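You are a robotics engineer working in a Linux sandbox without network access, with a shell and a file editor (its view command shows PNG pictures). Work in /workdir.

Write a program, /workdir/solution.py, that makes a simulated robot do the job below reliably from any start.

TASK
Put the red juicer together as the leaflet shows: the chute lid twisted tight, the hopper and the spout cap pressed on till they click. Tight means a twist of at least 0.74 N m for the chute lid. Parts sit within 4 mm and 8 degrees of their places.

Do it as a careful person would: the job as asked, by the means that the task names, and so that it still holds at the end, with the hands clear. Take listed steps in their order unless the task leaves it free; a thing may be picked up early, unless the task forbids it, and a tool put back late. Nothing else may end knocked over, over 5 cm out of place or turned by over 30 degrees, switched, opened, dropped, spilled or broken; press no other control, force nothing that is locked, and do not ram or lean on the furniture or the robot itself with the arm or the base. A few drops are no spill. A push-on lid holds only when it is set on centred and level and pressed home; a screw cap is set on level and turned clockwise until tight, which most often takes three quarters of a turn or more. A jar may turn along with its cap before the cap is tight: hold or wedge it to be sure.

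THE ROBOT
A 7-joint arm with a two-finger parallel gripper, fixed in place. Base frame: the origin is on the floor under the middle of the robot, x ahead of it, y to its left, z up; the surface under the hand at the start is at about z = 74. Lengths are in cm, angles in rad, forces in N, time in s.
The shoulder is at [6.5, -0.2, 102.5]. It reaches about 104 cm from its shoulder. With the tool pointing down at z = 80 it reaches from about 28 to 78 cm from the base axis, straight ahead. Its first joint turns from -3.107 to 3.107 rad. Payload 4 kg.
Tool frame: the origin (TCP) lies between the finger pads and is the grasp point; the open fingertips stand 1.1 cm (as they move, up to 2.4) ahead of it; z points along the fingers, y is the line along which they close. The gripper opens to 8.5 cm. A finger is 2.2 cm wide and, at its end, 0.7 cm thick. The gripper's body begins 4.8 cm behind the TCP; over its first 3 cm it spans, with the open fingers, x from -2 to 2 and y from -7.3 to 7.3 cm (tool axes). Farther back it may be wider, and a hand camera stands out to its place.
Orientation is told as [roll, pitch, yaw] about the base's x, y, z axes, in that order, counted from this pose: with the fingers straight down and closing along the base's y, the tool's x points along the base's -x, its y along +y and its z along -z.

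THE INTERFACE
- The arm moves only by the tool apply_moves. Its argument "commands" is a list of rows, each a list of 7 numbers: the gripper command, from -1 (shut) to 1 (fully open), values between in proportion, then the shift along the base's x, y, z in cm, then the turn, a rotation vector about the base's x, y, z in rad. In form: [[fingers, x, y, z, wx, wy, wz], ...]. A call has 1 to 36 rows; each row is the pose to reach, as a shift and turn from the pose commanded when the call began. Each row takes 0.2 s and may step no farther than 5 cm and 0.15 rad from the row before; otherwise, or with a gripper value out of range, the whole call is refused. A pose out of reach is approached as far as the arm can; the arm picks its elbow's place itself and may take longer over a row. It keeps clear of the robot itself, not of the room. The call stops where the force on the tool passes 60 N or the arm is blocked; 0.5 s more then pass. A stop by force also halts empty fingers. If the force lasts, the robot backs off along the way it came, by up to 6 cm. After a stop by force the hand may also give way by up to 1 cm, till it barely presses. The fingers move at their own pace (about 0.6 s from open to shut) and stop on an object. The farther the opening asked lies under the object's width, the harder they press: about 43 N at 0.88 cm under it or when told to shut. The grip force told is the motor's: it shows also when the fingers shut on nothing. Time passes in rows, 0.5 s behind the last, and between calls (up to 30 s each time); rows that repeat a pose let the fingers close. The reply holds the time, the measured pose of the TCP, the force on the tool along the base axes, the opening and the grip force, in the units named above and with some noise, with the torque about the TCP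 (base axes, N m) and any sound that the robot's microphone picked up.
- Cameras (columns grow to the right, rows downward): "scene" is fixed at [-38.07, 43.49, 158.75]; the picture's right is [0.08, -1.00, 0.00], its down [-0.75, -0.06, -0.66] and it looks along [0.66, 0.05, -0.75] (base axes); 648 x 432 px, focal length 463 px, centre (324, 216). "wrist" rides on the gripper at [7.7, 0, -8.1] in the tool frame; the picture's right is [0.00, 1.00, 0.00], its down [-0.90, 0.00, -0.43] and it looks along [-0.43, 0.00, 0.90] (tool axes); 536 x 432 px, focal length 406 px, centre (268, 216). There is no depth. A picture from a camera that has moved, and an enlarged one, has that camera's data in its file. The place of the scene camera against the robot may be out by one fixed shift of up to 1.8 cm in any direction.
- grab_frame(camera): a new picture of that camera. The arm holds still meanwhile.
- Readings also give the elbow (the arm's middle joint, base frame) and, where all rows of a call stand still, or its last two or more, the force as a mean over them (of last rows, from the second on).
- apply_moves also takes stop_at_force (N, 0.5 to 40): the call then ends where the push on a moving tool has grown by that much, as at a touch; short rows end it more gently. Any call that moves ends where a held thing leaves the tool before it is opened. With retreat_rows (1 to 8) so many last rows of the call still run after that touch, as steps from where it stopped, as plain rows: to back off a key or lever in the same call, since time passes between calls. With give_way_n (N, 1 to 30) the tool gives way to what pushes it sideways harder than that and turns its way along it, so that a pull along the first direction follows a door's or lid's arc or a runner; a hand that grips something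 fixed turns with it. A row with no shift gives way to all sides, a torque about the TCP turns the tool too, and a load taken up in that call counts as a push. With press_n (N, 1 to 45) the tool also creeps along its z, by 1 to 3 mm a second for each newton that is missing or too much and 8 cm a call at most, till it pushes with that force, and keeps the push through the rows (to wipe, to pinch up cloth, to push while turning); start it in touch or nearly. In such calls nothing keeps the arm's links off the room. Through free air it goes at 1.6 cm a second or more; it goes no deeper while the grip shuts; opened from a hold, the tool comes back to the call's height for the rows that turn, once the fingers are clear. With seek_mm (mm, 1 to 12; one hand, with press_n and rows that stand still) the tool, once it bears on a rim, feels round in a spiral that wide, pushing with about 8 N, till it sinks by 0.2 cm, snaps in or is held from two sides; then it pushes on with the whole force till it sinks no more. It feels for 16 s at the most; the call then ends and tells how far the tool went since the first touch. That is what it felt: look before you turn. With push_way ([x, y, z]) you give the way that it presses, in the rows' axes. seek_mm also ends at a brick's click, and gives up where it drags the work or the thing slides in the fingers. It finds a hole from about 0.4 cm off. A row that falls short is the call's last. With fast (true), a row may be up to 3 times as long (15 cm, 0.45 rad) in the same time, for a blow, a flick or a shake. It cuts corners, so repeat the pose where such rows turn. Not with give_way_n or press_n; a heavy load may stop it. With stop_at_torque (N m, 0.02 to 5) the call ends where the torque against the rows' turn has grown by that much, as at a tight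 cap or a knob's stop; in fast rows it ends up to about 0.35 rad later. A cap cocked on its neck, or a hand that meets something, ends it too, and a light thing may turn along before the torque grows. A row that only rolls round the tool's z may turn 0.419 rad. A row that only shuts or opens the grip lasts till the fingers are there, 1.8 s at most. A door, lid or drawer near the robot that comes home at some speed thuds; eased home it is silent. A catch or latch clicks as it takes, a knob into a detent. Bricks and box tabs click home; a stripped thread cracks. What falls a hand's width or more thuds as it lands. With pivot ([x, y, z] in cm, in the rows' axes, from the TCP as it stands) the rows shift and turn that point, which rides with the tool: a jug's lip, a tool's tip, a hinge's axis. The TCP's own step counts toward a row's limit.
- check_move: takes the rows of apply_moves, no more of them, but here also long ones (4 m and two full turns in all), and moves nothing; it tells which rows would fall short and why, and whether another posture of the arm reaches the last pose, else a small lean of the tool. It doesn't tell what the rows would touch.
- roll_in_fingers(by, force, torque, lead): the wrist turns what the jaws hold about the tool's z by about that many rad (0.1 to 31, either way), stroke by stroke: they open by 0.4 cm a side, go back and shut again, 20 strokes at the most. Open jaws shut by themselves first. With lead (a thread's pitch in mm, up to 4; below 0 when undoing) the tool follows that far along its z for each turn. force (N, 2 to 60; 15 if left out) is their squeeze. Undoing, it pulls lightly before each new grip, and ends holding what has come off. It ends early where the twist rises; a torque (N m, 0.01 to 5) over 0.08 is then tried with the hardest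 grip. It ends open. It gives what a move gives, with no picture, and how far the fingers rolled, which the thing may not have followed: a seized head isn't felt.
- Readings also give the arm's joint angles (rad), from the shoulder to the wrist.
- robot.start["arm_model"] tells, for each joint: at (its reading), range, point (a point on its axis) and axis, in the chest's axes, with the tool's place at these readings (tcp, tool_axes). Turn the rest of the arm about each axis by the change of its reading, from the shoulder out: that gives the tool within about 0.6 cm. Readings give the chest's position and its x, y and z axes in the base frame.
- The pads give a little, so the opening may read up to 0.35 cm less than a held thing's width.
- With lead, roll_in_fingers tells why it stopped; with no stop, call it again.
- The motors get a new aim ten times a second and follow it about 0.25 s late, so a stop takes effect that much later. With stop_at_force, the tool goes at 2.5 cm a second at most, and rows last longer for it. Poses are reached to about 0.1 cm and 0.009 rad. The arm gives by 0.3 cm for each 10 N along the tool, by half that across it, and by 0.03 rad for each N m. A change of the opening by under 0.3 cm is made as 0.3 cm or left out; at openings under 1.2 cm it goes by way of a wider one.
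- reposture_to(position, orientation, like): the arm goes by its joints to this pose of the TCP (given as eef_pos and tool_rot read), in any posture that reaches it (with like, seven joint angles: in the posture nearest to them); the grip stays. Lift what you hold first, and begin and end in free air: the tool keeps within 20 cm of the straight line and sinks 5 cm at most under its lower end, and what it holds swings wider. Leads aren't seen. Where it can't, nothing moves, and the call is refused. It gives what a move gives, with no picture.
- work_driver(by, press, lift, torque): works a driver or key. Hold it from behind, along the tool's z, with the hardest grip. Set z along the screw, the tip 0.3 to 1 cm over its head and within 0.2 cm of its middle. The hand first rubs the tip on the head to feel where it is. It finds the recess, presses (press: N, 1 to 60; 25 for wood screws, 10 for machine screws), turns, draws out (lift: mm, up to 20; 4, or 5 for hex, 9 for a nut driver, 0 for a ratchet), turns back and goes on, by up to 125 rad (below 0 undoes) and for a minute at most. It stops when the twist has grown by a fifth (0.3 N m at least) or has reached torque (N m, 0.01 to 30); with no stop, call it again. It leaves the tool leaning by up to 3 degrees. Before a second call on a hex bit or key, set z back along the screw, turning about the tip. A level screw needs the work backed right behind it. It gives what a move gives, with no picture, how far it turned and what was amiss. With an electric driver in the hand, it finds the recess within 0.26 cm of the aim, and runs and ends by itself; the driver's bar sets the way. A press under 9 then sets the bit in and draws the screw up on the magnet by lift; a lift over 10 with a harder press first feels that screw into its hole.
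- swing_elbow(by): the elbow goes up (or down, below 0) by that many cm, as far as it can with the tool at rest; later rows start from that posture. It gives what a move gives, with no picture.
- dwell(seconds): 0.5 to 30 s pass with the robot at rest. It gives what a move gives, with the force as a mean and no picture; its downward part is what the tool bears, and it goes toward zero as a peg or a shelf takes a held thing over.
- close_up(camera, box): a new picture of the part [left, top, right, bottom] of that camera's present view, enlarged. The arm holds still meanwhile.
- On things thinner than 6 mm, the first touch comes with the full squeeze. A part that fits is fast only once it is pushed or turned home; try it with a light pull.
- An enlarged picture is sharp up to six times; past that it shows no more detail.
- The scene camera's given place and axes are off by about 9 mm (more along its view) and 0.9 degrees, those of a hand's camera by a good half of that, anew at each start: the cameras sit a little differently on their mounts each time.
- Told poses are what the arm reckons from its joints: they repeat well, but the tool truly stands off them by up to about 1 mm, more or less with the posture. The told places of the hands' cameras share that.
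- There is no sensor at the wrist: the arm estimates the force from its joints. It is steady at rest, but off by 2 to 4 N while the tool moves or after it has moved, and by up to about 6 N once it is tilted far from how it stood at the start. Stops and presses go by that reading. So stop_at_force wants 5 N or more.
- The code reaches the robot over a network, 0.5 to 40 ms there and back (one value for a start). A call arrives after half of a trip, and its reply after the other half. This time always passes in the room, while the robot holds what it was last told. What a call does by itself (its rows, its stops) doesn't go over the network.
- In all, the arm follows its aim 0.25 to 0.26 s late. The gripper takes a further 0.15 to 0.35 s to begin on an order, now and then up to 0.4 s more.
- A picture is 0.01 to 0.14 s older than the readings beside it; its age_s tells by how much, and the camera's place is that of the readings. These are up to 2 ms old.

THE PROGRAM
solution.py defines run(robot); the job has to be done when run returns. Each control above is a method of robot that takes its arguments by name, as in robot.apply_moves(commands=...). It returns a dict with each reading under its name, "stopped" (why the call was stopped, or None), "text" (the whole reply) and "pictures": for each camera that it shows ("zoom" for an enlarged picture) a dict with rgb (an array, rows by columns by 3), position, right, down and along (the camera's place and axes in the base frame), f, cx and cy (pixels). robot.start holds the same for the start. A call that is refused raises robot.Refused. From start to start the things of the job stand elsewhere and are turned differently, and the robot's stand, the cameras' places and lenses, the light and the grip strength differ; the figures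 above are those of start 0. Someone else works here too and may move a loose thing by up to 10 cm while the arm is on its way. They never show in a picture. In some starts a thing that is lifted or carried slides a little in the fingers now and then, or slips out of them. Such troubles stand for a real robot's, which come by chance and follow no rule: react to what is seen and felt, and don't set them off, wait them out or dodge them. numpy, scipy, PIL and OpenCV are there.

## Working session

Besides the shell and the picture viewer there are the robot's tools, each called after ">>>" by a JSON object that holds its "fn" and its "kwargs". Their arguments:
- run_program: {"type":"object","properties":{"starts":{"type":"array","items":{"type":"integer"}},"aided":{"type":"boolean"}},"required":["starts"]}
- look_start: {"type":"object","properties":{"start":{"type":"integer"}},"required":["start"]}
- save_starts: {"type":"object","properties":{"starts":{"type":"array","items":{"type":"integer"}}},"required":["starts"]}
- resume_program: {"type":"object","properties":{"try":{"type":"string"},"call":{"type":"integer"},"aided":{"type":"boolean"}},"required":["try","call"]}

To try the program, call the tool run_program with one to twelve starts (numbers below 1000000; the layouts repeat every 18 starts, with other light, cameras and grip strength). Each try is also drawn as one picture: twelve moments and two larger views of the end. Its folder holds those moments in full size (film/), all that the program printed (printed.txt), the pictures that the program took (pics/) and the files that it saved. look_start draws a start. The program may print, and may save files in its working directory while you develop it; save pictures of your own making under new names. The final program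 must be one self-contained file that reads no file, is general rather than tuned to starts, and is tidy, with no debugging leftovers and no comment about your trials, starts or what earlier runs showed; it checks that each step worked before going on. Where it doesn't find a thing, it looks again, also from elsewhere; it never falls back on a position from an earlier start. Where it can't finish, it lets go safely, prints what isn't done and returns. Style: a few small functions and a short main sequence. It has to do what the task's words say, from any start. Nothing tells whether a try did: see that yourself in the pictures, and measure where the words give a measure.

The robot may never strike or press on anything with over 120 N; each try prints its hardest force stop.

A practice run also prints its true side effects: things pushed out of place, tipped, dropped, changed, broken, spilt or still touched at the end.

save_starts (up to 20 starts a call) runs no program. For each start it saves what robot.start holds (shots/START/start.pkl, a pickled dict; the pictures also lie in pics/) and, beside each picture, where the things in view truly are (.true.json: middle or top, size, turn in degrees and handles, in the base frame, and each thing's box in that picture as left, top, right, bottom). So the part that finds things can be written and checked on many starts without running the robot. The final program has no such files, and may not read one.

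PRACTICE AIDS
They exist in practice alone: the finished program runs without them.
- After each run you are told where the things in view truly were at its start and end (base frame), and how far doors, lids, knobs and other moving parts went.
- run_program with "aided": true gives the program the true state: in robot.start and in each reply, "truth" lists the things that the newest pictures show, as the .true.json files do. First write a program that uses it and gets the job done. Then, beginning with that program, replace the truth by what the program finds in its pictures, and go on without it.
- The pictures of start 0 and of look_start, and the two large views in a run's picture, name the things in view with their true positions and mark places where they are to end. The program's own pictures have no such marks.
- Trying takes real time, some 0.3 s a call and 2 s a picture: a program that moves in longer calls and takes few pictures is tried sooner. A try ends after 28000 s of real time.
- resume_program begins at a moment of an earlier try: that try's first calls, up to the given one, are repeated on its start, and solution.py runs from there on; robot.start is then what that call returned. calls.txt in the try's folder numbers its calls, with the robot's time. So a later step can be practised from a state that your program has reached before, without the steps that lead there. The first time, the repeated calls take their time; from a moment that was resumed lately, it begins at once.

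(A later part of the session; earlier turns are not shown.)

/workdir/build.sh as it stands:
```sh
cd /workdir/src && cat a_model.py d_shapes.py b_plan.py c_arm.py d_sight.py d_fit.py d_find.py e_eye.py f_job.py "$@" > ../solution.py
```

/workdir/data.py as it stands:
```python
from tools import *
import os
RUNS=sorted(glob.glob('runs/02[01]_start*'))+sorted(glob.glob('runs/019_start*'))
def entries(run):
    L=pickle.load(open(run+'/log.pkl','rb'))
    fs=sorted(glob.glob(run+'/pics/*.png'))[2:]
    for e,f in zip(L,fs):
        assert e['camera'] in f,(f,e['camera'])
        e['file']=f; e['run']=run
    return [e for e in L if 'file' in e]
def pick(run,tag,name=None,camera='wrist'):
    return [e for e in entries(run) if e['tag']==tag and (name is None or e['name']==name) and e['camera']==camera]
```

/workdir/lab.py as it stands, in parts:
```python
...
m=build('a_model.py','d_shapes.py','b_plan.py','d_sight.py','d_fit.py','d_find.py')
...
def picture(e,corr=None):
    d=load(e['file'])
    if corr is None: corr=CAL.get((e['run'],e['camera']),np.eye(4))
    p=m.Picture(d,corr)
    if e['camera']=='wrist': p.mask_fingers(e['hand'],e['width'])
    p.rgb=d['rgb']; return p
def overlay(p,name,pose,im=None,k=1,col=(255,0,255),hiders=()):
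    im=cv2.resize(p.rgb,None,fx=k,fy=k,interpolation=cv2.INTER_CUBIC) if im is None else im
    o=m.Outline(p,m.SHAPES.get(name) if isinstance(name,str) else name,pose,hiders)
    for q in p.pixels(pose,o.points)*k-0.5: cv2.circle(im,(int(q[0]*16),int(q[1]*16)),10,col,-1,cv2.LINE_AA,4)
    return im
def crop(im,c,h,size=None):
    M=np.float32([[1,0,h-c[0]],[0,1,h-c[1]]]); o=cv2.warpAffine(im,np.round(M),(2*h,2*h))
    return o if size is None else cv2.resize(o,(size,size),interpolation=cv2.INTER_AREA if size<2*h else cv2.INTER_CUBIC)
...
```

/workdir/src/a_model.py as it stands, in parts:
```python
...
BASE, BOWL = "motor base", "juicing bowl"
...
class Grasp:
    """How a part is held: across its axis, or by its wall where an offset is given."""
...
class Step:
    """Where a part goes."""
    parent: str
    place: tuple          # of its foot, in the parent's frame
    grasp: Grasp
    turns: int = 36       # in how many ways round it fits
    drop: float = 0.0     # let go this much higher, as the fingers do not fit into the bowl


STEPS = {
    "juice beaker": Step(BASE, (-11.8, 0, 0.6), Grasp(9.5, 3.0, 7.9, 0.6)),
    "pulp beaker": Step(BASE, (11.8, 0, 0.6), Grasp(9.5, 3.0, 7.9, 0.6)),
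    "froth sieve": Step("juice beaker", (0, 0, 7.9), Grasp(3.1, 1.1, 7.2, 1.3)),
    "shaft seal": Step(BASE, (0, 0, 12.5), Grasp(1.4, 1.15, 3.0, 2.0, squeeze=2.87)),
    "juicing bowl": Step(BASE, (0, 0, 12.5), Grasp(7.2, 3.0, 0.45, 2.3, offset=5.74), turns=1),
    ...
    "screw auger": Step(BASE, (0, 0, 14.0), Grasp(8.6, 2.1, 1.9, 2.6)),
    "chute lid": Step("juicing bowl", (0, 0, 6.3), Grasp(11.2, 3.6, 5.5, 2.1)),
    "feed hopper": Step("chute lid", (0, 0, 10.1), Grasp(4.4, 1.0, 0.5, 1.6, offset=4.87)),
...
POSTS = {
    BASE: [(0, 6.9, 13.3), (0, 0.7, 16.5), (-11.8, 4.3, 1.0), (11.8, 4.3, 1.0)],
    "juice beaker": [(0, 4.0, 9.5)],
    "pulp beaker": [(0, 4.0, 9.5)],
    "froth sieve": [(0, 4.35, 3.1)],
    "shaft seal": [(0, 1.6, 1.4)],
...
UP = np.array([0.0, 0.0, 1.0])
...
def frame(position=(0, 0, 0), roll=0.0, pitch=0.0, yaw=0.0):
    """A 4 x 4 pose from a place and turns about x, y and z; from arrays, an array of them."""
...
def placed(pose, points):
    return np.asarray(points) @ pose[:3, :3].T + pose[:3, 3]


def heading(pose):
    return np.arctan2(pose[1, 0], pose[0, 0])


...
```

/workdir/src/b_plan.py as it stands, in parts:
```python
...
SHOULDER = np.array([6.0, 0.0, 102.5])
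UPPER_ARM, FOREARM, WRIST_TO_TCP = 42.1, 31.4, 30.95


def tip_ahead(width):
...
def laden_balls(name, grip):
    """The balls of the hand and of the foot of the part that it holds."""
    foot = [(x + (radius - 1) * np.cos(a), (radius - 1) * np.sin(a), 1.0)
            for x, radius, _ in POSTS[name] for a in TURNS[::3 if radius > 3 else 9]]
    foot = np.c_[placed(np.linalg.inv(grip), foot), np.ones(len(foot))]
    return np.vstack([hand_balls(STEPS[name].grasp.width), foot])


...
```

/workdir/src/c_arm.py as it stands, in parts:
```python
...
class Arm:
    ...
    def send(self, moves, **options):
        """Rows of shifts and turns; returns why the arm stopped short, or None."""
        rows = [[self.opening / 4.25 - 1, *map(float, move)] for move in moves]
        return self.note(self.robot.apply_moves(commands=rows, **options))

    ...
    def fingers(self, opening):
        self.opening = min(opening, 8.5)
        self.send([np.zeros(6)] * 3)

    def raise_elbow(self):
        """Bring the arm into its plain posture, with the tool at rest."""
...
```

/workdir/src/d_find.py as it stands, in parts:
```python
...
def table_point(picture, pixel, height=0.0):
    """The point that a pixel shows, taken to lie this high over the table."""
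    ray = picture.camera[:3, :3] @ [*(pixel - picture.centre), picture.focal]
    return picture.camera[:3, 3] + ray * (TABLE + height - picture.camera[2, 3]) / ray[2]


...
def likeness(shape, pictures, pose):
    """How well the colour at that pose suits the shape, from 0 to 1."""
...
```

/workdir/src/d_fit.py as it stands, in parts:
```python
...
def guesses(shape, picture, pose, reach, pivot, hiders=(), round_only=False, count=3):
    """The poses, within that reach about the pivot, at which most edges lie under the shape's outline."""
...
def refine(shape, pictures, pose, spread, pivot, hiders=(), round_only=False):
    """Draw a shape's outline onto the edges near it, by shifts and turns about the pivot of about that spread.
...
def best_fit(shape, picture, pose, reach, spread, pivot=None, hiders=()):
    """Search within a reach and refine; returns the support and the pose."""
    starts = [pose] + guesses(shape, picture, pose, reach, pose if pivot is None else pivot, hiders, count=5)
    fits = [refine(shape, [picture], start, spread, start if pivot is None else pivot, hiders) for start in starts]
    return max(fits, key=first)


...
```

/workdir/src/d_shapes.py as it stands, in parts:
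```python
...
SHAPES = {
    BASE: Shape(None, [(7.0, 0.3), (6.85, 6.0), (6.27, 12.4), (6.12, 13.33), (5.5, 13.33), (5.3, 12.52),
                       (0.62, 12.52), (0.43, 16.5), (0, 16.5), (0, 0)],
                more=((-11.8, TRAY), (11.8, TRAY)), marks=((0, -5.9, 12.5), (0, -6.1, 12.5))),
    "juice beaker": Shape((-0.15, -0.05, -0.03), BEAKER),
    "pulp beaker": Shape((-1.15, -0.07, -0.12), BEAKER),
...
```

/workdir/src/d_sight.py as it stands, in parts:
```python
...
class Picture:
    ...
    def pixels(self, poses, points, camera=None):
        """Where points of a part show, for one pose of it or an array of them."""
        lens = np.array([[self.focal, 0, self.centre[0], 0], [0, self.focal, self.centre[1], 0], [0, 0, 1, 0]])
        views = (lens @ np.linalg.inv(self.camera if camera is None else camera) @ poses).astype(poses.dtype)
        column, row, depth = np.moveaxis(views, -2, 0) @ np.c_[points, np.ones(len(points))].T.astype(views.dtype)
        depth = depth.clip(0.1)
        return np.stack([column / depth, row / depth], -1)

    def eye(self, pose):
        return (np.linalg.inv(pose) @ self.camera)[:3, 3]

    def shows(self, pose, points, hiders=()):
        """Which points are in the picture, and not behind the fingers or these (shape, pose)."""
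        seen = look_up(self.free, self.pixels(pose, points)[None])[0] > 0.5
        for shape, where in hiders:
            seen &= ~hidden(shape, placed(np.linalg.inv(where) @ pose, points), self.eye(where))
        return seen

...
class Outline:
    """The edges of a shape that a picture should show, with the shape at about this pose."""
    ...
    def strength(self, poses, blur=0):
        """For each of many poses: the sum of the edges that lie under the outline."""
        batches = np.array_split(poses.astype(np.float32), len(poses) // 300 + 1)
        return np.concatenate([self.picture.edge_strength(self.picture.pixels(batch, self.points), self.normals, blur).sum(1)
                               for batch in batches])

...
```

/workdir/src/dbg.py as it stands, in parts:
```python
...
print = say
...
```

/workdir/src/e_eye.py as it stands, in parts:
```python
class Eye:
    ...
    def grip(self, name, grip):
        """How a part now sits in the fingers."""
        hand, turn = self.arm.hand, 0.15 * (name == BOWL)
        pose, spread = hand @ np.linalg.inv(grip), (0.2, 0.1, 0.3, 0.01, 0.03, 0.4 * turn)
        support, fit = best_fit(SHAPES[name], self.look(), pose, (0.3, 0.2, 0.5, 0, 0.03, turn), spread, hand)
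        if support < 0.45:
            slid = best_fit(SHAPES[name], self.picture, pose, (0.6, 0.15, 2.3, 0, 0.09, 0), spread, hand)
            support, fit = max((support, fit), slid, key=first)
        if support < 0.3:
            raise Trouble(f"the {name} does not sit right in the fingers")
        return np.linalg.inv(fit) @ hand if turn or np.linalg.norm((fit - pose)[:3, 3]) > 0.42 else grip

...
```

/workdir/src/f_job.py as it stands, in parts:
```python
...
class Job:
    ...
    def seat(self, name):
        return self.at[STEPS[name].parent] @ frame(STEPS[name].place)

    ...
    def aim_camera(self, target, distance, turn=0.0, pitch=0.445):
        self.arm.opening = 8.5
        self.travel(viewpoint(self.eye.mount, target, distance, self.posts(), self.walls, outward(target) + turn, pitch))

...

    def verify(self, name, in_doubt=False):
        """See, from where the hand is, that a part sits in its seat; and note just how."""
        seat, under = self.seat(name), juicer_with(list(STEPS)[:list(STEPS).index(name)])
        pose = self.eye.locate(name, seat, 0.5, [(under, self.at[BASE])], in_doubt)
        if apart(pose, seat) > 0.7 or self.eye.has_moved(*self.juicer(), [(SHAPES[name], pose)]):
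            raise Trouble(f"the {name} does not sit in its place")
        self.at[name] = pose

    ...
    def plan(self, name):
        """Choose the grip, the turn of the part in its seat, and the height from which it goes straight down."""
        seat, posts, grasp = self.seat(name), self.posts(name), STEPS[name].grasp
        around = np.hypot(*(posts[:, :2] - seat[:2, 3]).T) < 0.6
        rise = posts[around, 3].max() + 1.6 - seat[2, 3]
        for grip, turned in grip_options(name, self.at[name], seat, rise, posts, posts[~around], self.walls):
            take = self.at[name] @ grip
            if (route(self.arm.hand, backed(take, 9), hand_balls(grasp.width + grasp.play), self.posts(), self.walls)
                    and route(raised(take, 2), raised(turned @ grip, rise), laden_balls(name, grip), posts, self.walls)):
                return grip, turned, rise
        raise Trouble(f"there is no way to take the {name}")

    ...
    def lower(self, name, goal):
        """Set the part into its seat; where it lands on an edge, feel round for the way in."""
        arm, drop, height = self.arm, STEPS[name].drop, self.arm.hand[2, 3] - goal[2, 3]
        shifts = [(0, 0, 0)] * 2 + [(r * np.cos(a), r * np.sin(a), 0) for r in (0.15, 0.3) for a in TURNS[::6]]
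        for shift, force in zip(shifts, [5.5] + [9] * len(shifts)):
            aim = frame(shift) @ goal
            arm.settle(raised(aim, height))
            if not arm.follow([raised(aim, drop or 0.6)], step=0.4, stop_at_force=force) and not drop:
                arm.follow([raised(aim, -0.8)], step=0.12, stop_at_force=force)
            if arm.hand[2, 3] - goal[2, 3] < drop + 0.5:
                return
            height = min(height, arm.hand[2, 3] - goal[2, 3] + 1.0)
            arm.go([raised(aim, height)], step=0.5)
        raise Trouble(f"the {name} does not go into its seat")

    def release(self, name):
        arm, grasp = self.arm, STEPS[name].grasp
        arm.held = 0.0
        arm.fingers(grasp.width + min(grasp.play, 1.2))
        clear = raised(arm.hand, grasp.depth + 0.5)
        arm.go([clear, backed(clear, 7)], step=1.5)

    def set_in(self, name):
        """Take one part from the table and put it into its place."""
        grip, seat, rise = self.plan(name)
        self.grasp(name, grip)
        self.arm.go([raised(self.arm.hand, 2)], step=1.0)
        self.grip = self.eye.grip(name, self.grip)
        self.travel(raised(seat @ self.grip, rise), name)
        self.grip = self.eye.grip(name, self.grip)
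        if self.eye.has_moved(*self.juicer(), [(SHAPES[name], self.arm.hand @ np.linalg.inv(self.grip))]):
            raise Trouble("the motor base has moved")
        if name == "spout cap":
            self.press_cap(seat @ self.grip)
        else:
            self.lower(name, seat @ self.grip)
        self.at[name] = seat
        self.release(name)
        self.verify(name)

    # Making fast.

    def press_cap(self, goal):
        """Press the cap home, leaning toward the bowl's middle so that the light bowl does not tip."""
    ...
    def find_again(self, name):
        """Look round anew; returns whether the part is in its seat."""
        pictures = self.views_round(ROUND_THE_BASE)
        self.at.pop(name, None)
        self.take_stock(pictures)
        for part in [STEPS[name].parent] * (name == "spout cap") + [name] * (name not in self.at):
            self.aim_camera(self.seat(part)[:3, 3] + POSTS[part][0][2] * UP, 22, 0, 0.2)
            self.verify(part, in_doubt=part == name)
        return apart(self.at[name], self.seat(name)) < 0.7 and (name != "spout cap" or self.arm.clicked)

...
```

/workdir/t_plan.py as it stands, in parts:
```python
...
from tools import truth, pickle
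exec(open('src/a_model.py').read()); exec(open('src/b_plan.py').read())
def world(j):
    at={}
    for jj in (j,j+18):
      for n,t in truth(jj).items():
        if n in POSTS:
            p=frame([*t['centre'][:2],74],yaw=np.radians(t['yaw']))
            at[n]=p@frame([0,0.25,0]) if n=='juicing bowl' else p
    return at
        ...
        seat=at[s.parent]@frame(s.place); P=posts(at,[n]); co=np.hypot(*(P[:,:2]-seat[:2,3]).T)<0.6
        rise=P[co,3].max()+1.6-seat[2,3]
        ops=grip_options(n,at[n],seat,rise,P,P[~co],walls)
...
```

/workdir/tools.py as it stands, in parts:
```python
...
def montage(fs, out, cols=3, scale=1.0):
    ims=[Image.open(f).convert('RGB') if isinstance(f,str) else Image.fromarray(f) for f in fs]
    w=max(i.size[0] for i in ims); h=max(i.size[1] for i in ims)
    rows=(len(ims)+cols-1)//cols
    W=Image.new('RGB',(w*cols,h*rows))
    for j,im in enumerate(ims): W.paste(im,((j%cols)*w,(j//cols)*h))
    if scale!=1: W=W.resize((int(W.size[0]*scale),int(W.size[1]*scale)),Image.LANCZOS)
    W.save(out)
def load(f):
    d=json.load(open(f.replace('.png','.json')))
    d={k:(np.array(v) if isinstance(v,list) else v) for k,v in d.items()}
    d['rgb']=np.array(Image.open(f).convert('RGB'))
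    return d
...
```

View /workdir/pics/r25.png

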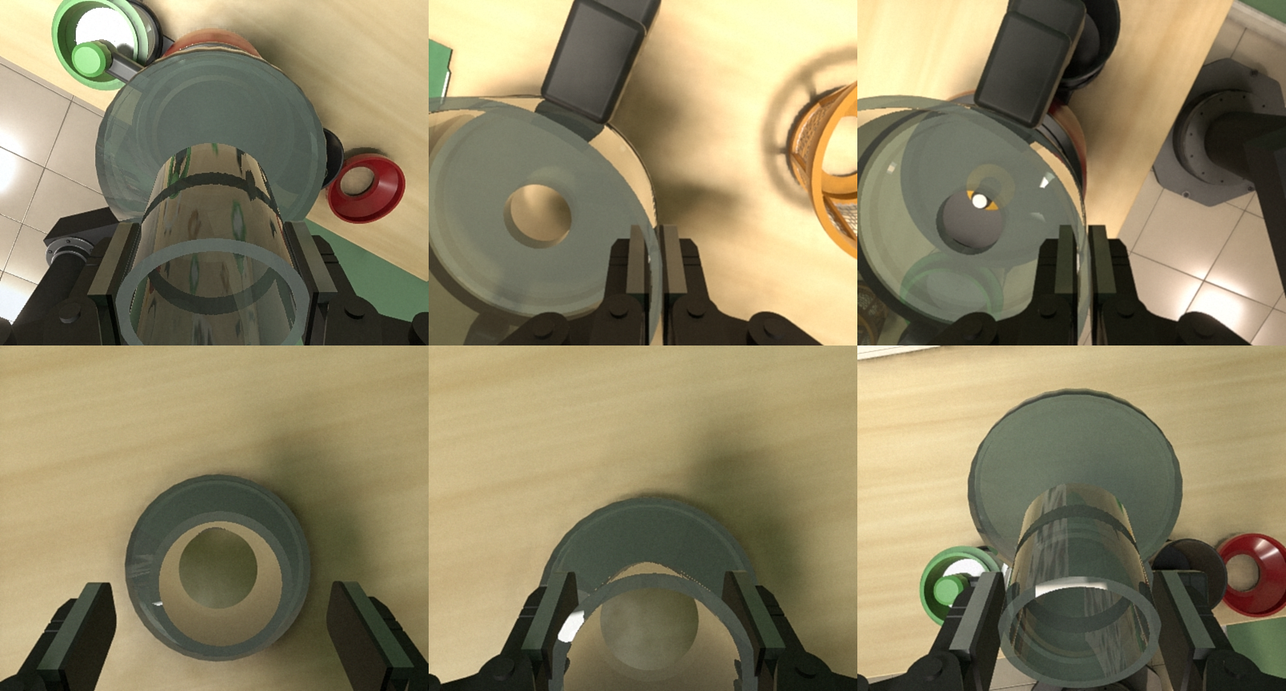

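```bash
cd /workdir && export OMP_NUM_THREADS=1 OPENBLAS_NUM_THREADS=1; f(){ sed -n "$2" runs/025_start$1/log.txt | sed -E 's/ q [-0-9. ]+//; s/"stopped in row ([0-9]+): the force.*/STOP\1/; s/ apply//' | cut -c1-150; }; f 38 '236,293p' | grep -v "picture\| 1 \["; cat > t18.py <<'E'
from lab import *
for r in sorted(glob.glob('runs/02[2-5]*')):
    try: E=entries(r)
    except Exception: continue
    prev=None
    for e in E:
        if e['tag'][-2]=='grip':
            t=e['truth'].get(e['name'])
            if not t: continue
            c=m.placed(np.linalg.inv(e['hand']),t['centre']); 
            nom=m.placed(np.linalg.inv(e['grip']),(0,-0.25*(e['name']==m.BOWL),t['size'][2]/2))
            d=e['hand'][:3,:3]@(c-nom)
            if (np.linalg.norm(d)>0.35 or t['tilt']>3) and np.linalg.norm(d)<9: print(r[5:],e['call'],e['name'],'hover' if prev==e['name'] else 'lift',d.round(2),'tilt',t['tilt'])
            prev=e['name']
        else: prev=None
E
python t18.py
```

```text
   fit shaft seal 0.58 miss [0.14 0.09 0.13] yaw 0 tilt 0
   fit motor base 0.51 miss [0.04 0.01 0.03] yaw 0 tilt 0
===== juicing bowl t 266.6 cpu 112
 #151 13 [11.82, 67.52, 89.62] [-0.002, -0.005, -1.883] F [0.1, 0.9, -0.9] T [0.12, -0.04, -0.17] w 2.75 0.1
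   fit juicing bowl 0.66 miss [-0.01  0.06  0.03] yaw 0 tilt 0
   fit wiper cage 0.63 miss [0.03 0.01 0.06] yaw 180 tilt 0
   fit cone strainer 0.41 miss [0.11 0.11 0.  ] yaw 0 tilt 0
 #156 3 [11.75, 67.44, 84.37] [0.0, 0.002, -1.883] F [-0.1, -0.7, 0.3] T [0.13, 0.11, -0.01] w 2.75 0.1
   fit juicing bowl 0.66 miss [0.02 0.05 0.04] yaw 0 tilt 0
 #159 8 8 [11.71, 67.49, 80.67] [0.0, -0.007, -1.883] F [0.4, -0.6, 0.0] T [0.24, 0.12, -0.14] w 2.72 0.0
 #160 3 [11.72, 67.49, 80.56] [-0.002, -0.007, -1.883] F [0.8, -0.8, 0.2] T [0.12, 0.27, 0.01] w 0.45 32.1['mean force: [0.63, -0.65, 0.09]']
 #161 3 [11.7, 67.51, 82.62] [0.004, -0.005, -1.883] F [0.5, -0.4, -2.4] T [0.16, 0.16, -0.34] w 0.45 32.5
   fit juicing bowl 0.63 miss [0.   0.1  0.07] yaw -0 tilt 0
 #163 14 [40.28, 41.92, 98.64] [-0.009, 0.006, -0.707] F [-0.4, 0.7, -2.3] T [0.05, -0.02, 0.06] w 0.45 32.0
   fit juicing bowl 0.59 miss [-0.02 -0.12 -0.11] yaw 4 tilt 1
   fit motor base 0.31 miss [-0.   -0.04 -0.03] yaw -0 tilt 0
 #168 13 5.5 [40.62, 41.76, 93.74] [0.0, -0.002, -0.756] F [-1.2, -1.6, -1.9] T [0.3, -0.06, 0.36] w 0.45 32.5
 #169 12 5.5 [40.59, 41.75, 93.08] [-0.002, -0.003, -0.761] F [0.1, -2.0, 0.2] T [0.29, -0.25, 0.22] w 0.45 32.0[STOP10
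   lowered juicing bowl [ 0.04 -0.08 -0.1 ]
 #170 3 [40.58, 41.74, 93.08] [0.005, 0.002, -0.761] F [-0.8, -0.9, 0.1] T [0.37, -0.06, -0.02] w 1.68 0.1['mean force: [-0.73, -1.14, 0.14]']
 #171 8 [40.52, 41.72, 103.56] [0.007, 0.002, -0.759] F [0.1, 0.6, -0.1] T [-0.04, 0.07, -0.14] w 1.68 0.1
   fit juicing bowl 0.58 miss [-0.02 -0.07  0.02] yaw 3 tilt 0
   fit motor base 0.29 miss [0.04 0.01 0.02] yaw -0 tilt 0
===== spout cap t 299.8 cpu 117
 #173 8 [43.56, 55.04, 85.65] [-0.007, 0.0, -0.846] F [-0.7, 0.3, -1.0] T [0.1, -0.01, -0.03] w 4.29 0.0
   fit spout cap 0.39 miss [-0.02  0.02  0.05] yaw 0 tilt 0
 #175 3 [43.52, 54.94, 78.86] [0.0, 0.003, -0.846] F [-0.6, 0.7, -0.7] T [-0.1, 0.13, 0.01] w 4.29 0.1
   fit spout cap 0.54 miss [-0.    0.02  0.05] yaw 0 tilt 0
 #180 5 8 [43.43, 55.07, 76.61] [0.004, -0.004, -0.836] F [-0.1, -0.4, 0.6] T [0.22, 0.14, 0.11] w 4.29 0.1
 #181 3 [43.43, 55.07, 76.63] [0.004, -0.004, -0.836] F [0.0, -0.3, 0.7] T [0.22, 0.14, 0.11] w 2.37 34.6['mean force: [-0.1, -0.35, 0.68]']
 #182 3 [43.44, 55.05, 78.71] [0.003, -0.004, -0.838] F [-0.1, 0.2, -0.6] T [0.14, 0.02, -0.08] w 2.37 35.0
   fit spout cap 0.54 miss [ 0.03 -0.01 -0.03] yaw 0 tilt 0
 #184 8 [30.04, 45.58, 94.98] [0.0, 0.003, -0.879] F [-0.6, 0.3, -1.1] T [-0.03, 0.06, 0.02] w 2.37 35.0
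   fit spout cap 0.61 miss [-0.04  0.03  0.02] yaw 0 tilt 0
   fit motor base 0.48 miss [ 0.04 -0.06  0.06] yaw 0 tilt 0
 #188 7 [29.98, 45.75, 92.73] [0.003, -0.003, -0.883] F [-1.4, 1.8, 5.2] T [0.17, 0.01, 0.12] w 2.37 34.9
022_start36 86 froth sieve hover [ 0.03 -0.01 -0.09] tilt 4
022_start39 118 juicing bowl lift [0.13 0.58 0.15] tilt 1
023_start38 104 shaft seal hover [0.07 0.19 0.31] tilt 1
023_start38 313 screw auger hover [-0.09 -0.06 -0.68] tilt 0
023_start40 237 wiper cage hover [-0.01  0.07 -0.48] tilt 2
023_start40 324 chute lid lift [ 0.07  0.02 -0.64] tilt 0
023_start40 401 food pusher lift [-0.26 -0.11 -1.51] tilt 0
023_start44 310 feed hopper hover [ 0.18 -0.14 -0.88] tilt 2
023_start46 107 shaft seal hover [-0.15  0.29  0.33] tilt 2
023_start47 241 juicing bowl lift [0.34 0.39 0.04] tilt 1
023_start47 425 food pusher hover [ 0.03 -0.06 -0.61] tilt 1
024_start46 218 screw auger hover [-0.06 -0.07 -0.4 ] tilt 0
024_start49 125 juicing bowl hover [-0.02  0.1  -0.6 ] tilt 1
024_start52 165 juicing bowl lift [0.27 0.54 0.04] tilt 1
024_start54 126 juicing bowl hover [ 0.01  0.03 -0.48] tilt 1
024_start55 147 juicing bowl lift [0.24 0.43 0.08] tilt 0
024_start55 151 juicing bowl hover [-0.02  0.09 -0.38] tilt 2
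024_start57 139 juicing bowl lift [-0.    0.59  0.12] tilt 0
025_start38 324 chute lid hover [ 2.75  2.23 -1.77] tilt 36
025_start38 361 chute lid hover [-0.02  0.01 -0.43] tilt 1
025_start55 133 juicing bowl lift [0.18 0.5  0.14] tilt 1
025_start55 138 juicing bowl hover [-0.25  0.12 -0.4 ] tilt 5
025_start55 228 juicing bowl lift [0.16 0.43 0.04] tilt 1
025_start55 301 cone strainer hover [-0.1   0.07 -0.45] tilt 2
025_start56 215 wiper cage hover [-0.17  0.18 -0.98] tilt 4
025_start60 64 pulp beaker lift [-0.02  0.06 -2.02] tilt 0
025_start60 67 pulp beaker hover [ 0.02 -0.05  0.45] tilt 0
025_start60 331 food pusher hover [-0.05  0.05 -0.57] tilt 0
025_start64 123 juicing bowl lift [ 0.29  0.23 -0.  ] tilt 0
025_start65 158 juicing bowl lift [0.32 0.52 0.12] tilt 1
025_start65 228 cone strainer hover [ 0.13 -0.06 -0.33] tilt 2
025_start66 200 cone strainer hover [-0.    0.14 -0.74] tilt 3
```

```bash
cd /workdir && export OMP_NUM_THREADS=1 OPENBLAS_NUM_THREADS=1; grep -h "fit juicing bowl" runs/02[345]*/log.txt | awk '{print $(NF-2)}' | sed 's/-//' | sort -n | uniq -c | tr '\n' ';'; for r in runs/02[345]*; do awk '/verify locate/{v=1;next} v&&/fit juicing bowl/{printf "%s ", $(NF-2)} {v=0}' $r/log.txt; done; cat > t19.py <<'E'
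from lab import *
from multiprocessing import Pool
def work(r):
    out=[]
    for e in entries(r):
        if e['tag'][-2]!='grip': continue
        name=e['name']; t=e['truth'].get(name)
        if not t: continue
        p=picture(e,e['correction']); hand=e['hand']; turn=0.15*(name==m.BOWL); pose=hand@np.linalg.inv(e['grip']); spread=(0.2,0.1,0.3,0.01,0.03,0.4*turn)
        def ev(s,f):
            c=m.placed(f,(0,-0.25*(name==m.BOWL),t['size'][2]/2))-t['centre']
            return s,np.hypot(*c[:2]),c[2],np.degrees(np.arccos(min(1,f[2,2])))-t['tilt'],(np.degrees(m.heading(f))-t['yaw']+180)%360-180,np.linalg.norm((f-pose)[:3,3])
        a=m.best_fit(m.SHAPES[name],p,pose,(0.3,0.2,0.5,0,0.03,turn),spread,hand)
        b=m.best_fit(m.SHAPES[name],p,a[1],(0.6,0.15,2.3,0,0.09,0),spread,hand)
        out.append((r[5:],e['call'],name,ev(0,pose),ev(*a),ev(*b)))
    return out
if __name__=='__main__':
    with Pool(2) as P: R=sum(P.map(work,[r for r in sorted(glob.glob('runs/02[45]*'))+['runs/023_start40','runs/023_start44'] if '24_start56' not in r],1),[])
    pickle.dump(R,open('t19.pkl','wb')); print(len(R))
E
time python t19.py
```

```text
    141 0;     35 1;      1 2;      4 3;      4 4;-0 0 -0 0 1 -1 -0 0 3 -0 0 -0 -0 1 -0 -1 -0 -0 0 -1 -0 -0 0 -1 3 -0 0 0 -0 -0 -1 1 -0 -0 -2 -0 -0 616
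real	4m30.525s
user	7m53.521s
sys	0m1.964s
```

```bash
cd /workdir && python - <<'E'
import pickle,numpy as np
R=[x for x in pickle.load(open('t19.pkl','rb')) if x[3][1]<5]
def err(v): return np.hypot(v[1],v[2])
def policy(x,mode,margin=0.05,adopt=0.42):
    _,_,n,o,a,b=x
    if mode=='old': c=max(a,b,key=lambda v:v[0]) if a[0]<0.45 else a
    else: c=b if b[0]>a[0]+margin else a
    return c if n=='juicing bowl' or c[5]>adopt else o
for args in (('old',),('new',0.0),('new',0.03),('new',0.06),('new',0.1),('new',0.03,0.3),('new',0.03,0.35)):
    C=[policy(x,*args) for x in R]; xy=np.array([c[1] for c in C]); z=np.abs([c[2] for c in C]); t=np.abs([c[3] for c in C])
    print(args,'xy>.25',(xy>.25).sum(),'xy>.35',(xy>.35).sum(),'z>.3',(z>.3).sum(),'z>.45',(z>.45).sum(),'tilt>2.5',(t>2.5).sum())
for x in R:
    c=policy(x,'new',0.03); o=policy(x,'old')
    if max(c[1],o[1])>.3 or max(abs(c[2]),abs(o[2]))>.35 or abs(c[4])>2.5 and x[2]=='juicing bowl' or x[5][0]>x[4][0]+.05: print(*x[:3],*[np.round(v,2) for v in x[3:]])
E
```

```text
('old',) xy>.25 5 xy>.35 1 z>.3 12 z>.45 5 tilt>2.5 2
('new', 0.0) xy>.25 5 xy>.35 1 z>.3 12 z>.45 4 tilt>2.5 2
('new', 0.03) xy>.25 4 xy>.35 1 z>.3 11 z>.45 4 tilt>2.5 1
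('new', 0.06) xy>.25 4 xy>.35 1 z>.3 11 z>.45 4 tilt>2.5 1
('new', 0.1) xy>.25 5 xy>.35 1 z>.3 12 z>.45 5 tilt>2.5 2
('new', 0.03, 0.3) xy>.25 5 xy>.35 1 z>.3 12 z>.45 3 tilt>2.5 1
('new', 0.03, 0.35) xy>.25 5 xy>.35 1 z>.3 11 z>.45 3 tilt>2.5 1
024_start38 282 chute lid [ 0.0000e+00  1.3000e-01 -1.0000e-02  2.5000e-01 -1.4439e+02  0.0000e+00] [ 6.1000e-01  9.0000e-02  4.0000e-01  5.7000e-01 -1.4444e+02  4.3000e-01] [ 6.1000e-01  9.0000e-02  4.0000e-01  5.7000e-01 -1.4444e+02  4.3000e-01]
024_start46 218 screw auger [0.0000e+00 9.0000e-02 4.0000e-01 3.5000e-01 1.6412e+02 0.0000e+00] [6.100e-01 4.000e-02 8.000e-02 7.000e-01 1.641e+02 3.600e-01] [6.100e-01 4.000e-02 8.000e-02 6.800e-01 1.641e+02 3.600e-01]
025_start38 165 juicing bowl [ 0.    0.06  0.04 -0.64  0.43  0.  ] [ 0.59  0.12 -0.11 -0.66  3.69  0.22] [ 0.59  0.13 -0.12 -0.66  3.66  0.23]
025_start38 319 chute lid [ 0.0000e+00  3.0000e-02 -4.0000e-02  4.5000e-01 -1.4862e+02  0.0000e+00] [ 5.4000e-01  1.0000e-01  3.6000e-01  6.5000e-01 -1.4878e+02  4.3000e-01] [ 5.4000e-01  1.0000e-01  3.7000e-01  6.7000e-01 -1.4875e+02  4.4000e-01]
025_start38 324 chute lid [   0.      3.54    1.77  -35.65 -151.08    0.  ] [   0.18    3.84    2.1   -33.06 -151.05    0.64] [   0.29    4.39    2.61  -29.84 -150.97    1.66]
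025_start38 356 chute lid [ 0.0000e+00  1.5000e-01  9.0000e-02  2.3000e-01 -1.4598e+02  0.0000e+00] [ 6.7000e-01  5.0000e-02  4.5000e-01  6.5000e-01 -1.4597e+02  4.2000e-01] [ 6.9000e-01  4.0000e-02  4.6000e-01  6.6000e-01 -1.4599e+02  4.3000e-01]
025_start38 361 chute lid [ 0.0000e+00  3.0000e-02  4.3000e-01 -8.0000e-01 -1.4524e+02  0.0000e+00] [ 6.9000e-01  3.0000e-02  3.2000e-01 -7.0000e-01 -1.4518e+02  1.1000e-01] [ 6.9000e-01  4.0000e-02  2.5000e-01 -6.4000e-01 -1.4516e+02  1.9000e-01]
025_start55 138 juicing bowl [ 0.    0.28  0.4  -4.65 -1.28  0.  ] [ 0.46  0.3   0.59 -2.63 -1.44  0.32] [ 0.55  0.11  0.06  0.03 -1.69  0.58]
025_start55 301 cone strainer [  0.     0.12   0.45  -1.79 -13.88   0.  ] [  0.46   0.27   0.11  -0.64 -13.48   0.36] [  0.45   0.27   0.1   -0.48 -13.44   0.37]
025_start56 158 juicing bowl [ 0.    0.14 -0.01 -0.9   0.1   0.  ] [ 0.53  0.32  0.3  -0.29  0.03  0.43] [ 0.53  0.32  0.3  -0.29  0.03  0.43]
025_start56 215 wiper cage [   0.      0.25    0.98   -3.89 -179.91    0.  ] [   0.24    0.32    0.7    -3.19 -179.91    0.45] [ 3.4000e-01  2.0000e-02 -6.7000e-01  1.0000e-01 -1.7993e+02  1.6800e+00]
025_start60 64 pulp beaker [  0.     0.07   2.02   0.12 -14.79   0.  ] [  0.24   0.15   1.05   0.39 -14.8    1.  ] [  0.72   0.04  -0.06   0.05 -14.78   2.08]
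025_start66 51 juice beaker [ 0.0000e+00  1.6000e-01  7.0000e-02  3.5000e-01 -1.7593e+02  0.0000e+00] [ 5.8000e-01  2.4000e-01 -4.0000e-02  3.2000e-01 -1.7589e+02  1.3000e-01] [ 6.6000e-01  2.5000e-01 -1.0000e-02  2.5000e-01 -1.7587e+02  1.0000e-01]
023_start44 310 feed hopper [   0.      0.22    0.88   -1.84 -115.22    0.  ] [ 6.100e-01  6.000e-02  2.000e-01 -1.500e-01 -1.152e+02  7.200e-01] [ 6.900e-01  1.100e-01  5.000e-02 -1.100e-01 -1.152e+02  8.600e-01]
```

```bash
cd /workdir && export OMP_NUM_THREADS=1 OPENBLAS_NUM_THREADS=1 && cat > sub.py <<'E'
def sub(f,a,b):
    s=open('src/'+f).read(); assert s.count(a)==1,(f,a,s.count(a)); open('src/'+f,'w').write(s.replace(a,b))
E
python - <<'E'
from sub import sub
sub('c_arm.py',"""        self.send([np.zeros(6)] * 3)

    def raise_elbow""","""        if self.send([np.zeros(6)] * 3):
            self.send([np.zeros(6)] * 3)

    def raise_elbow""")
sub('a_model.py',"""    drop: float = 0.0     # let go this much higher, as the fingers do not fit into the bowl
""","""    drop: float = 0.0     # let go this much higher, as the fingers do not fit into the bowl
    proud: float = 0.0    # stands this much higher till it is made fast
""")
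sub('a_model.py',"Grasp(11.2, 3.6, 5.5, 2.1)),","Grasp(11.2, 3.6, 5.5, 2.1), proud=0.3),")
sub('f_job.py',"< drop + 0.5:","< drop + STEPS[name].proud + 0.5:")
sub('b_plan.py',"UPPER_ARM, FOREARM, WRIST_TO_TCP = 42.1, 31.4, 30.95\n","UPPER_ARM, FOREARM, WRIST_TO_TCP = 42.1, 31.4, 30.95\nSAG = 1.5  # room for a part to slide down in the fingers\n")
sub('b_plan.py',"(radius - 1) * np.sin(a), 1.0)","(radius - 1) * np.sin(a), 1.0 - SAG)")
sub('f_job.py',"posts[around, 3].max() + 1.6 - seat[2, 3]","posts[around, 3].max() + 1.6 + SAG - seat[2, 3]")
sub('e_eye.py',"""        if support < 0.45:
            slid = best_fit(SHAPES[name], self.picture, pose, (0.6, 0.15, 2.3, 0, 0.09, 0), spread, hand)
            support, fit = max((support, fit), slid, key=first)
""","""        slid = best_fit(SHAPES[name], self.picture, fit, (0.6, 0.15, 2.3, 0, 0.09, 0), spread, hand)
        if slid[0] > support + 0.05:
            support, fit = slid
""")
sub('f_job.py','''    def verify(self, name, in_doubt=False):''','''    def hover_over(self, name):
        self.aim_camera(self.seat(name)[:3, 3] + POSTS[name][0][2] * UP, 22, 0, 0.2)

    def verify(self, name, in_doubt=False):''')
sub('f_job.py',"""            self.aim_camera(self.seat(part)[:3, 3] + POSTS[part][0][2] * UP, 22, 0, 0.2)
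""","""            self.hover_over(part)
""")
sub('f_job.py',"""        self.release(name)
        self.verify(name)

    # Making""","""        self.release(name)
        if name == BOWL:
            self.hover_over(name)
        self.verify(name)

    # Making""")
E
sed -i 's/max()+1.6-seat/max()+1.6+SAG-seat/' t_plan.py; (python t_plan.py 0 1 2 3 4 5 6 7 8 > p1.txt & python t_plan.py 9 10 11 12 13 14 15 16 17 > p2.txt; wait); cat p1.txt p2.txt | sed -E 's/ c[-0-9.]+\/[-0-9.]+//g; s/ k0//g; s/ w9.0//g' | cut -c1-250
```

```text
0 6s juicbe p0 | pulpbe p0 | frotsi p5 w5.7 | shafse p0 | juicbo p0 | spouca p-11 | wipeca p0 | conest p0 | screau p6 | chutli p0 w3.6 | feedho p0 | foodpu p6 w5.4
1 5s juicbe p6 | pulpbe p5 | frotsi p0 | shafse p-5 w0.2 | juicbo p12 | spouca p0 | wipeca p0 | conest p0 | screau p12 | chutli p0 w4.3 | feedho p0 | foodpu p6 w4.8
2 9s juicbe p24 | pulpbe p12 | frotsi p0 | shafse p0 | juicbo p0 | spouca p0 | wipeca p0 | conest p0 | screau k2 p29 w5.1 | chutli k4 p30 | feedho p0 | foodpu p-5 w3.5
3 5s juicbe p12 | pulpbe p0 | frotsi p0 | shafse p0 w-1.2 | juicbo p18 | spouca p-11 | wipeca p0 | conest p0 | screau p6 | chutli p0 w4.2 | feedho p0 | foodpu p6 w5.7
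4 5s juicbe p0 | pulpbe p0 | frotsi p5 | shafse p-18 w3.5 | juicbo p0 | spouca p0 | wipeca p0 | conest p0 | screau p18 | chutli p0 w3.2 | feedho p0 | foodpu p24 w2.9
5 6s juicbe p0 | pulpbe p6 | frotsi p0 | shafse p0 w-2.2 | juicbo p0 | spouca p-17 | wipeca p0 | conest p0 | screau p0 | chutli k1 p30 w5.9 | feedho p0 | foodpu p6 w4.0
6 6s juicbe p0 | pulpbe p5 | frotsi p18 | shafse p-12 w0.0 | juicbo p0 | spouca p-5 | wipeca p0 | conest p0 | screau k1 p23 w4.0 | chutli p0 w4.3 | feedho p0 | foodpu p5 w5.2
7 5s juicbe p6 | pulpbe p0 | frotsi p0 | shafse p0 w8.5 | juicbo p0 | spouca p0 | wipeca p0 | conest p0 | screau p0 | chutli p0 w3.4 | feedho p0 | foodpu p-6 w3.6
8 6s juicbe p11 | pulpbe p18 | frotsi p0 | shafse p-5 w2.0 | juicbo p0 | spouca p0 | wipeca p0 | conest p0 | screau k1 p30 | chutli p-11 w4.1 | feedho p0 | foodpu p6
9 5s juicbe p6 | pulpbe p0 | frotsi p-17 w3.9 | shafse p0 w0.0 | juicbo p0 | spouca p0 | wipeca p0 | conest p0 | screau p5 | chutli p29 | feedho p0 | foodpu p6 w6.6
10 5s juicbe p0 | pulpbe p0 | frotsi p18 w6.6 | shafse p-5 w-1.1 | juicbo p6 | spouca p0 | wipeca p0 | conest p0 | screau p12 | chutli p0 w3.7 | feedho p0 | foodpu p5 w5.7
11 8s juicbe p18 | pulpbe p6 | frotsi p0 | shafse p0 | juicbo p24 | spouca p-18 | wipeca p0 | conest p0 | screau k5 p42 | chutli p12 w4.3 | feedho p0 w8.7 | foodpu p-18 w4.0
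12 6s juicbe p5 | pulpbe p0 | frotsi p11 | shafse p-12 w2.2 | juicbo p0 | spouca p0 | wipeca p0 | conest p0 | screau p0 | chutli p18 w4.3 | feedho p0 | foodpu p-5 w4.2
13 5s juicbe p0 | pulpbe p0 | frotsi p12 | shafse p0 | juicbo p0 | spouca p-18 | wipeca p0 | conest p0 | screau p11 | chutli p0 w3.5 | feedho p0 | foodpu p6
14 5s juicbe p0 | pulpbe p0 | frotsi p18 | shafse p0 | juicbo p0 | spouca p-23 | wipeca p0 | conest p0 | screau p0 | chutli p0 w3.4 | feedho p0 | foodpu p-5 w4.9
15 5s juicbe p0 | pulpbe p0 | frotsi p6 | shafse p-17 w1.5 | juicbo p0 | spouca p0 | wipeca p0 | conest p0 | screau p12 | chutli p0 w3.9 | feedho p0 | foodpu p0
16 5s juicbe p29 | pulpbe p6 | frotsi p5 | shafse p24 w7.3 | juicbo p24 | spouca p0 | wipeca p0 | conest p0 | screau p5 | chutli p0 w3.5 | feedho p0 | foodpu p-12 w4.1
17 5s juicbe p0 | pulpbe p0 | frotsi p18 | shafse p0 w-1.4 | juicbo p0 | spouca p-5 | wipeca p0 | conest p0 | screau p18 w6.4 | chutli p0 w3.8 | feedho p0 | foodpu p0 w6.8
```

```bash
cd /workdir && export OMP_NUM_THREADS=1 OPENBLAS_NUM_THREADS=1 && sed "s/^def world/SAG=0\ndef world/" t_plan.py > t_plan0.py && python t_plan0.py 2 5 6 8 9 11 | sed -E 's/ c[-0-9.]+\/[-0-9.]+//g; s/ k0//g; s/ w[-0-9.]+//g' | cut -c1-250
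```

```text
2 11s juicbe p24 | pulpbe p12 | frotsi p0 | shafse p0 | juicbo p0 | spouca p0 | wipeca p0 | conest p0 | screau k7 p30 | chutli k4 p30 | feedho p0 | foodpu p-5
5 6s juicbe p0 | pulpbe p6 | frotsi p0 | shafse p0 | juicbo p0 | spouca p-17 | wipeca p0 | conest p0 | screau p0 | chutli k1 p30 | feedho p0 | foodpu p0
6 6s juicbe p0 | pulpbe p5 | frotsi p18 | shafse p-12 | juicbo p0 | spouca p-5 | wipeca p0 | conest p0 | screau k1 p23 | chutli p0 | feedho p0 | foodpu p0
8 6s juicbe p11 | pulpbe p18 | frotsi p0 | shafse p-5 | juicbo p0 | spouca p0 | wipeca p0 | conest p0 | screau k1 p30 | chutli p-11 | feedho p0 | foodpu p6
9 5s juicbe p6 | pulpbe p0 | frotsi p-17 | shafse p0 | juicbo p0 | spouca p0 | wipeca p0 | conest p0 | screau p5 | chutli p29 | feedho p0 | foodpu p6
11 8s juicbe p18 | pulpbe p6 | frotsi p0 | shafse p0 | juicbo p24 | spouca p-18 | wipeca p0 | conest p0 | screau k5 p42 | chutli p12 | feedho p0 | foodpu p-18
```

```bash
cd /workdir && export OMP_NUM_THREADS=1 OPENBLAS_NUM_THREADS=1 && cat > t20.py <<'E'
from lab import *
exec('''
def on_its_side(shape):
    (r, z), (wide, at) = shape.section[0], max(shape.section)
    pose = frame(pitch=np.arctan2(at - z, wide - r))
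    return frame(-placed(pose, (wide, 0, at))) @ pose
''',m.__dict__)
E=entries('runs/024_start38')
es=[e for e in E if e['name']=='screw auger' and 'views_round' in e['tag']]
P=[picture(e,e['correction']) for e in es]
shape=m.SHAPES['screw auger']; side=m.on_its_side(shape)
finds=[]
for k,p in enumerate(P):
    t0=time.time()
    middle=m.frame(m.table_point(p,p.centre),yaw=m.heading(p.camera))
    reach=np.r_[p.centre*np.linalg.norm(p.eye(middle))/p.focal,0,0,0,0]
    peaks=[g for turn in m.frame(yaw=m.TURNS) for g in m.guesses(shape,p,middle@turn@side,reach,middle,count=3)]
    t1=time.time()
    R=[]
    for g in peaks:
        l=m.likeness(shape,[p],g)
        if l<0.45: continue
        o=m.Outline(p,shape,g); R.append((l*o.strength(g[None],1.5)[0]/(len(o.points)+15),g))
    R.sort(key=m.first); t2=time.time()
    for s,g in R[-3:]:
        views=[v for v in P if v.shows(g,[m.UP])[0]]
        r,f=m.refine(shape,views,g,(0.3,0.3,0,0,0,0.1),m.frame(m.placed(g,(0,0,4))))
        l=m.likeness(shape,views or [p],f); finds.append((r*l,f))
        print(k,'%.2f %.2f %.2f'%(s,r,l),len(views),m.placed(f,(0,0,4.4)).round(1),np.degrees(m.heading(f)).round(),'%.1f %.1f %.1f'%(t1-t0,t2-t1,time.time()-t2))
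best=max(finds,key=m.first)[1]
ims=[]
for p in P:
    if p.shows(best,[m.UP])[0]:
        c=p.pixels(best,[(0,0,4.4)])[0]*3; ims.append(crop(overlay(p,'screw auger',best,k=3),c,190))
montage(ims,'pics/lying.png',3)
E
python t20.py
```

```text
0 0.11 0.12 0.32 4 [47.6 20.6 77.4] -137.0 4.5 0.4 0.1
0 0.11 0.16 0.53 4 [52.1 19.  77.4] -34.0 4.5 0.4 0.2
0 0.22 0.41 0.99 4 [71.6 30.1 77.4] -101.0 4.5 0.4 0.3
1 0.12 0.15 0.99 3 [72.2 30.  77.4] -93.0 4.6 0.4 0.1
1 0.13 0.19 0.99 3 [72.1 30.  77.4] -110.0 4.6 0.4 0.1
1 0.17 0.42 0.99 3 [71.6 30.1 77.4] -101.0 4.6 0.4 0.2
2 0.11 0.10 0.62 5 [27.3 51.  77.4] -167.0 5.0 0.3 0.1
2 0.11 0.04 0.65 5 [27.7 52.6 77.4] 131.0 5.0 0.3 0.1
2 0.12 0.08 0.62 5 [27.5 51.  77.4] 174.0 5.0 0.3 0.2
3 0.05 0.09 0.47 2 [48.3 78.8 77.4] -168.0 4.6 0.2 0.0
3 0.05 0.10 0.52 2 [12.  98.6 77.4] 15.0 4.6 0.2 0.1
3 0.08 0.14 0.66 2 [48.1 79.  77.4] -76.0 4.6 0.2 0.1
4 0.11 0.06 0.63 4 [26.5 51.6 77.4] -32.0 4.7 0.3 0.1
4 0.12 0.13 0.37 4 [15.8 47.5 77.4] -135.0 4.7 0.3 0.2
4 0.13 0.13 0.37 4 [14.7 48.6 77.4] -135.0 4.7 0.3 0.2
5 0.15 0.13 0.65 2 [30.5 34.3 77.4] -144.0 4.6 0.4 0.0
5 0.16 0.14 0.98 4 [43.7 31.8 77.4] -111.0 4.6 0.4 0.1
5 0.16 0.14 0.93 4 [45.6 33.9 77.4] 57.0 4.6 0.4 0.2
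6 0.11 0.09 0.84 5 [31.7 42.3 77.4] -13.0 4.6 0.3 0.1
6 0.11 0.16 0.98 1 [ 9.9 37.1 77.4] -87.0 4.6 0.3 0.1
6 0.13 0.16 0.53 4 [16.4 39.8 77.4] -128.0 4.6 0.3 0.2
7 0.05 0.13 0.46 2 [37.5 93.4 77.4] -124.0 4.7 0.2 0.0
7 0.06 0.11 0.42 2 [38.4 92.6 77.4] -144.0 4.7 0.2 0.1
7 0.06 0.15 0.25 2 [35.8 94.5 77.4] -102.0 4.7 0.2 0.1
8 0.12 0.04 0.68 6 [28.1 48.6 77.4] -5.0 4.6 0.3 0.1
8 0.12 0.05 0.61 5 [25.8 48.5 77.4] -14.0 4.6 0.3 0.2
8 0.13 0.05 0.69 6 [28.1 49.2 77.4] 7.0 4.6 0.3 0.3
9 0.11 0.32 0.54 1 [67.5 79.9 77.4] 162.0 4.7 0.3 0.0
9 0.12 0.31 0.55 1 [65.  72.6 77.4] 161.0 4.7 0.3 0.1
9 0.14 0.17 0.64 2 [64.7 71.7 77.4] 161.0 4.7 0.3 0.1
10 0.11 0.14 0.99 3 [73.  32.1 77.4] -146.0 4.9 0.3 0.1
10 0.20 0.39 0.99 4 [71.6 30.1 77.4] -102.0 4.9 0.3 0.2
10 0.23 0.41 0.99 4 [71.6 30.1 77.4] -101.0 4.9 0.3 0.3
11 0.15 0.11 1.00 3 [43.4 35.1 77.4] 40.0 4.7 0.2 0.1
11 0.16 0.11 0.93 4 [42.9 34.6 77.4] -135.0 4.7 0.2 0.1
11 0.19 0.13 1.00 3 [43.5 35.1 77.4] 28.0 4.7 0.2 0.2
```

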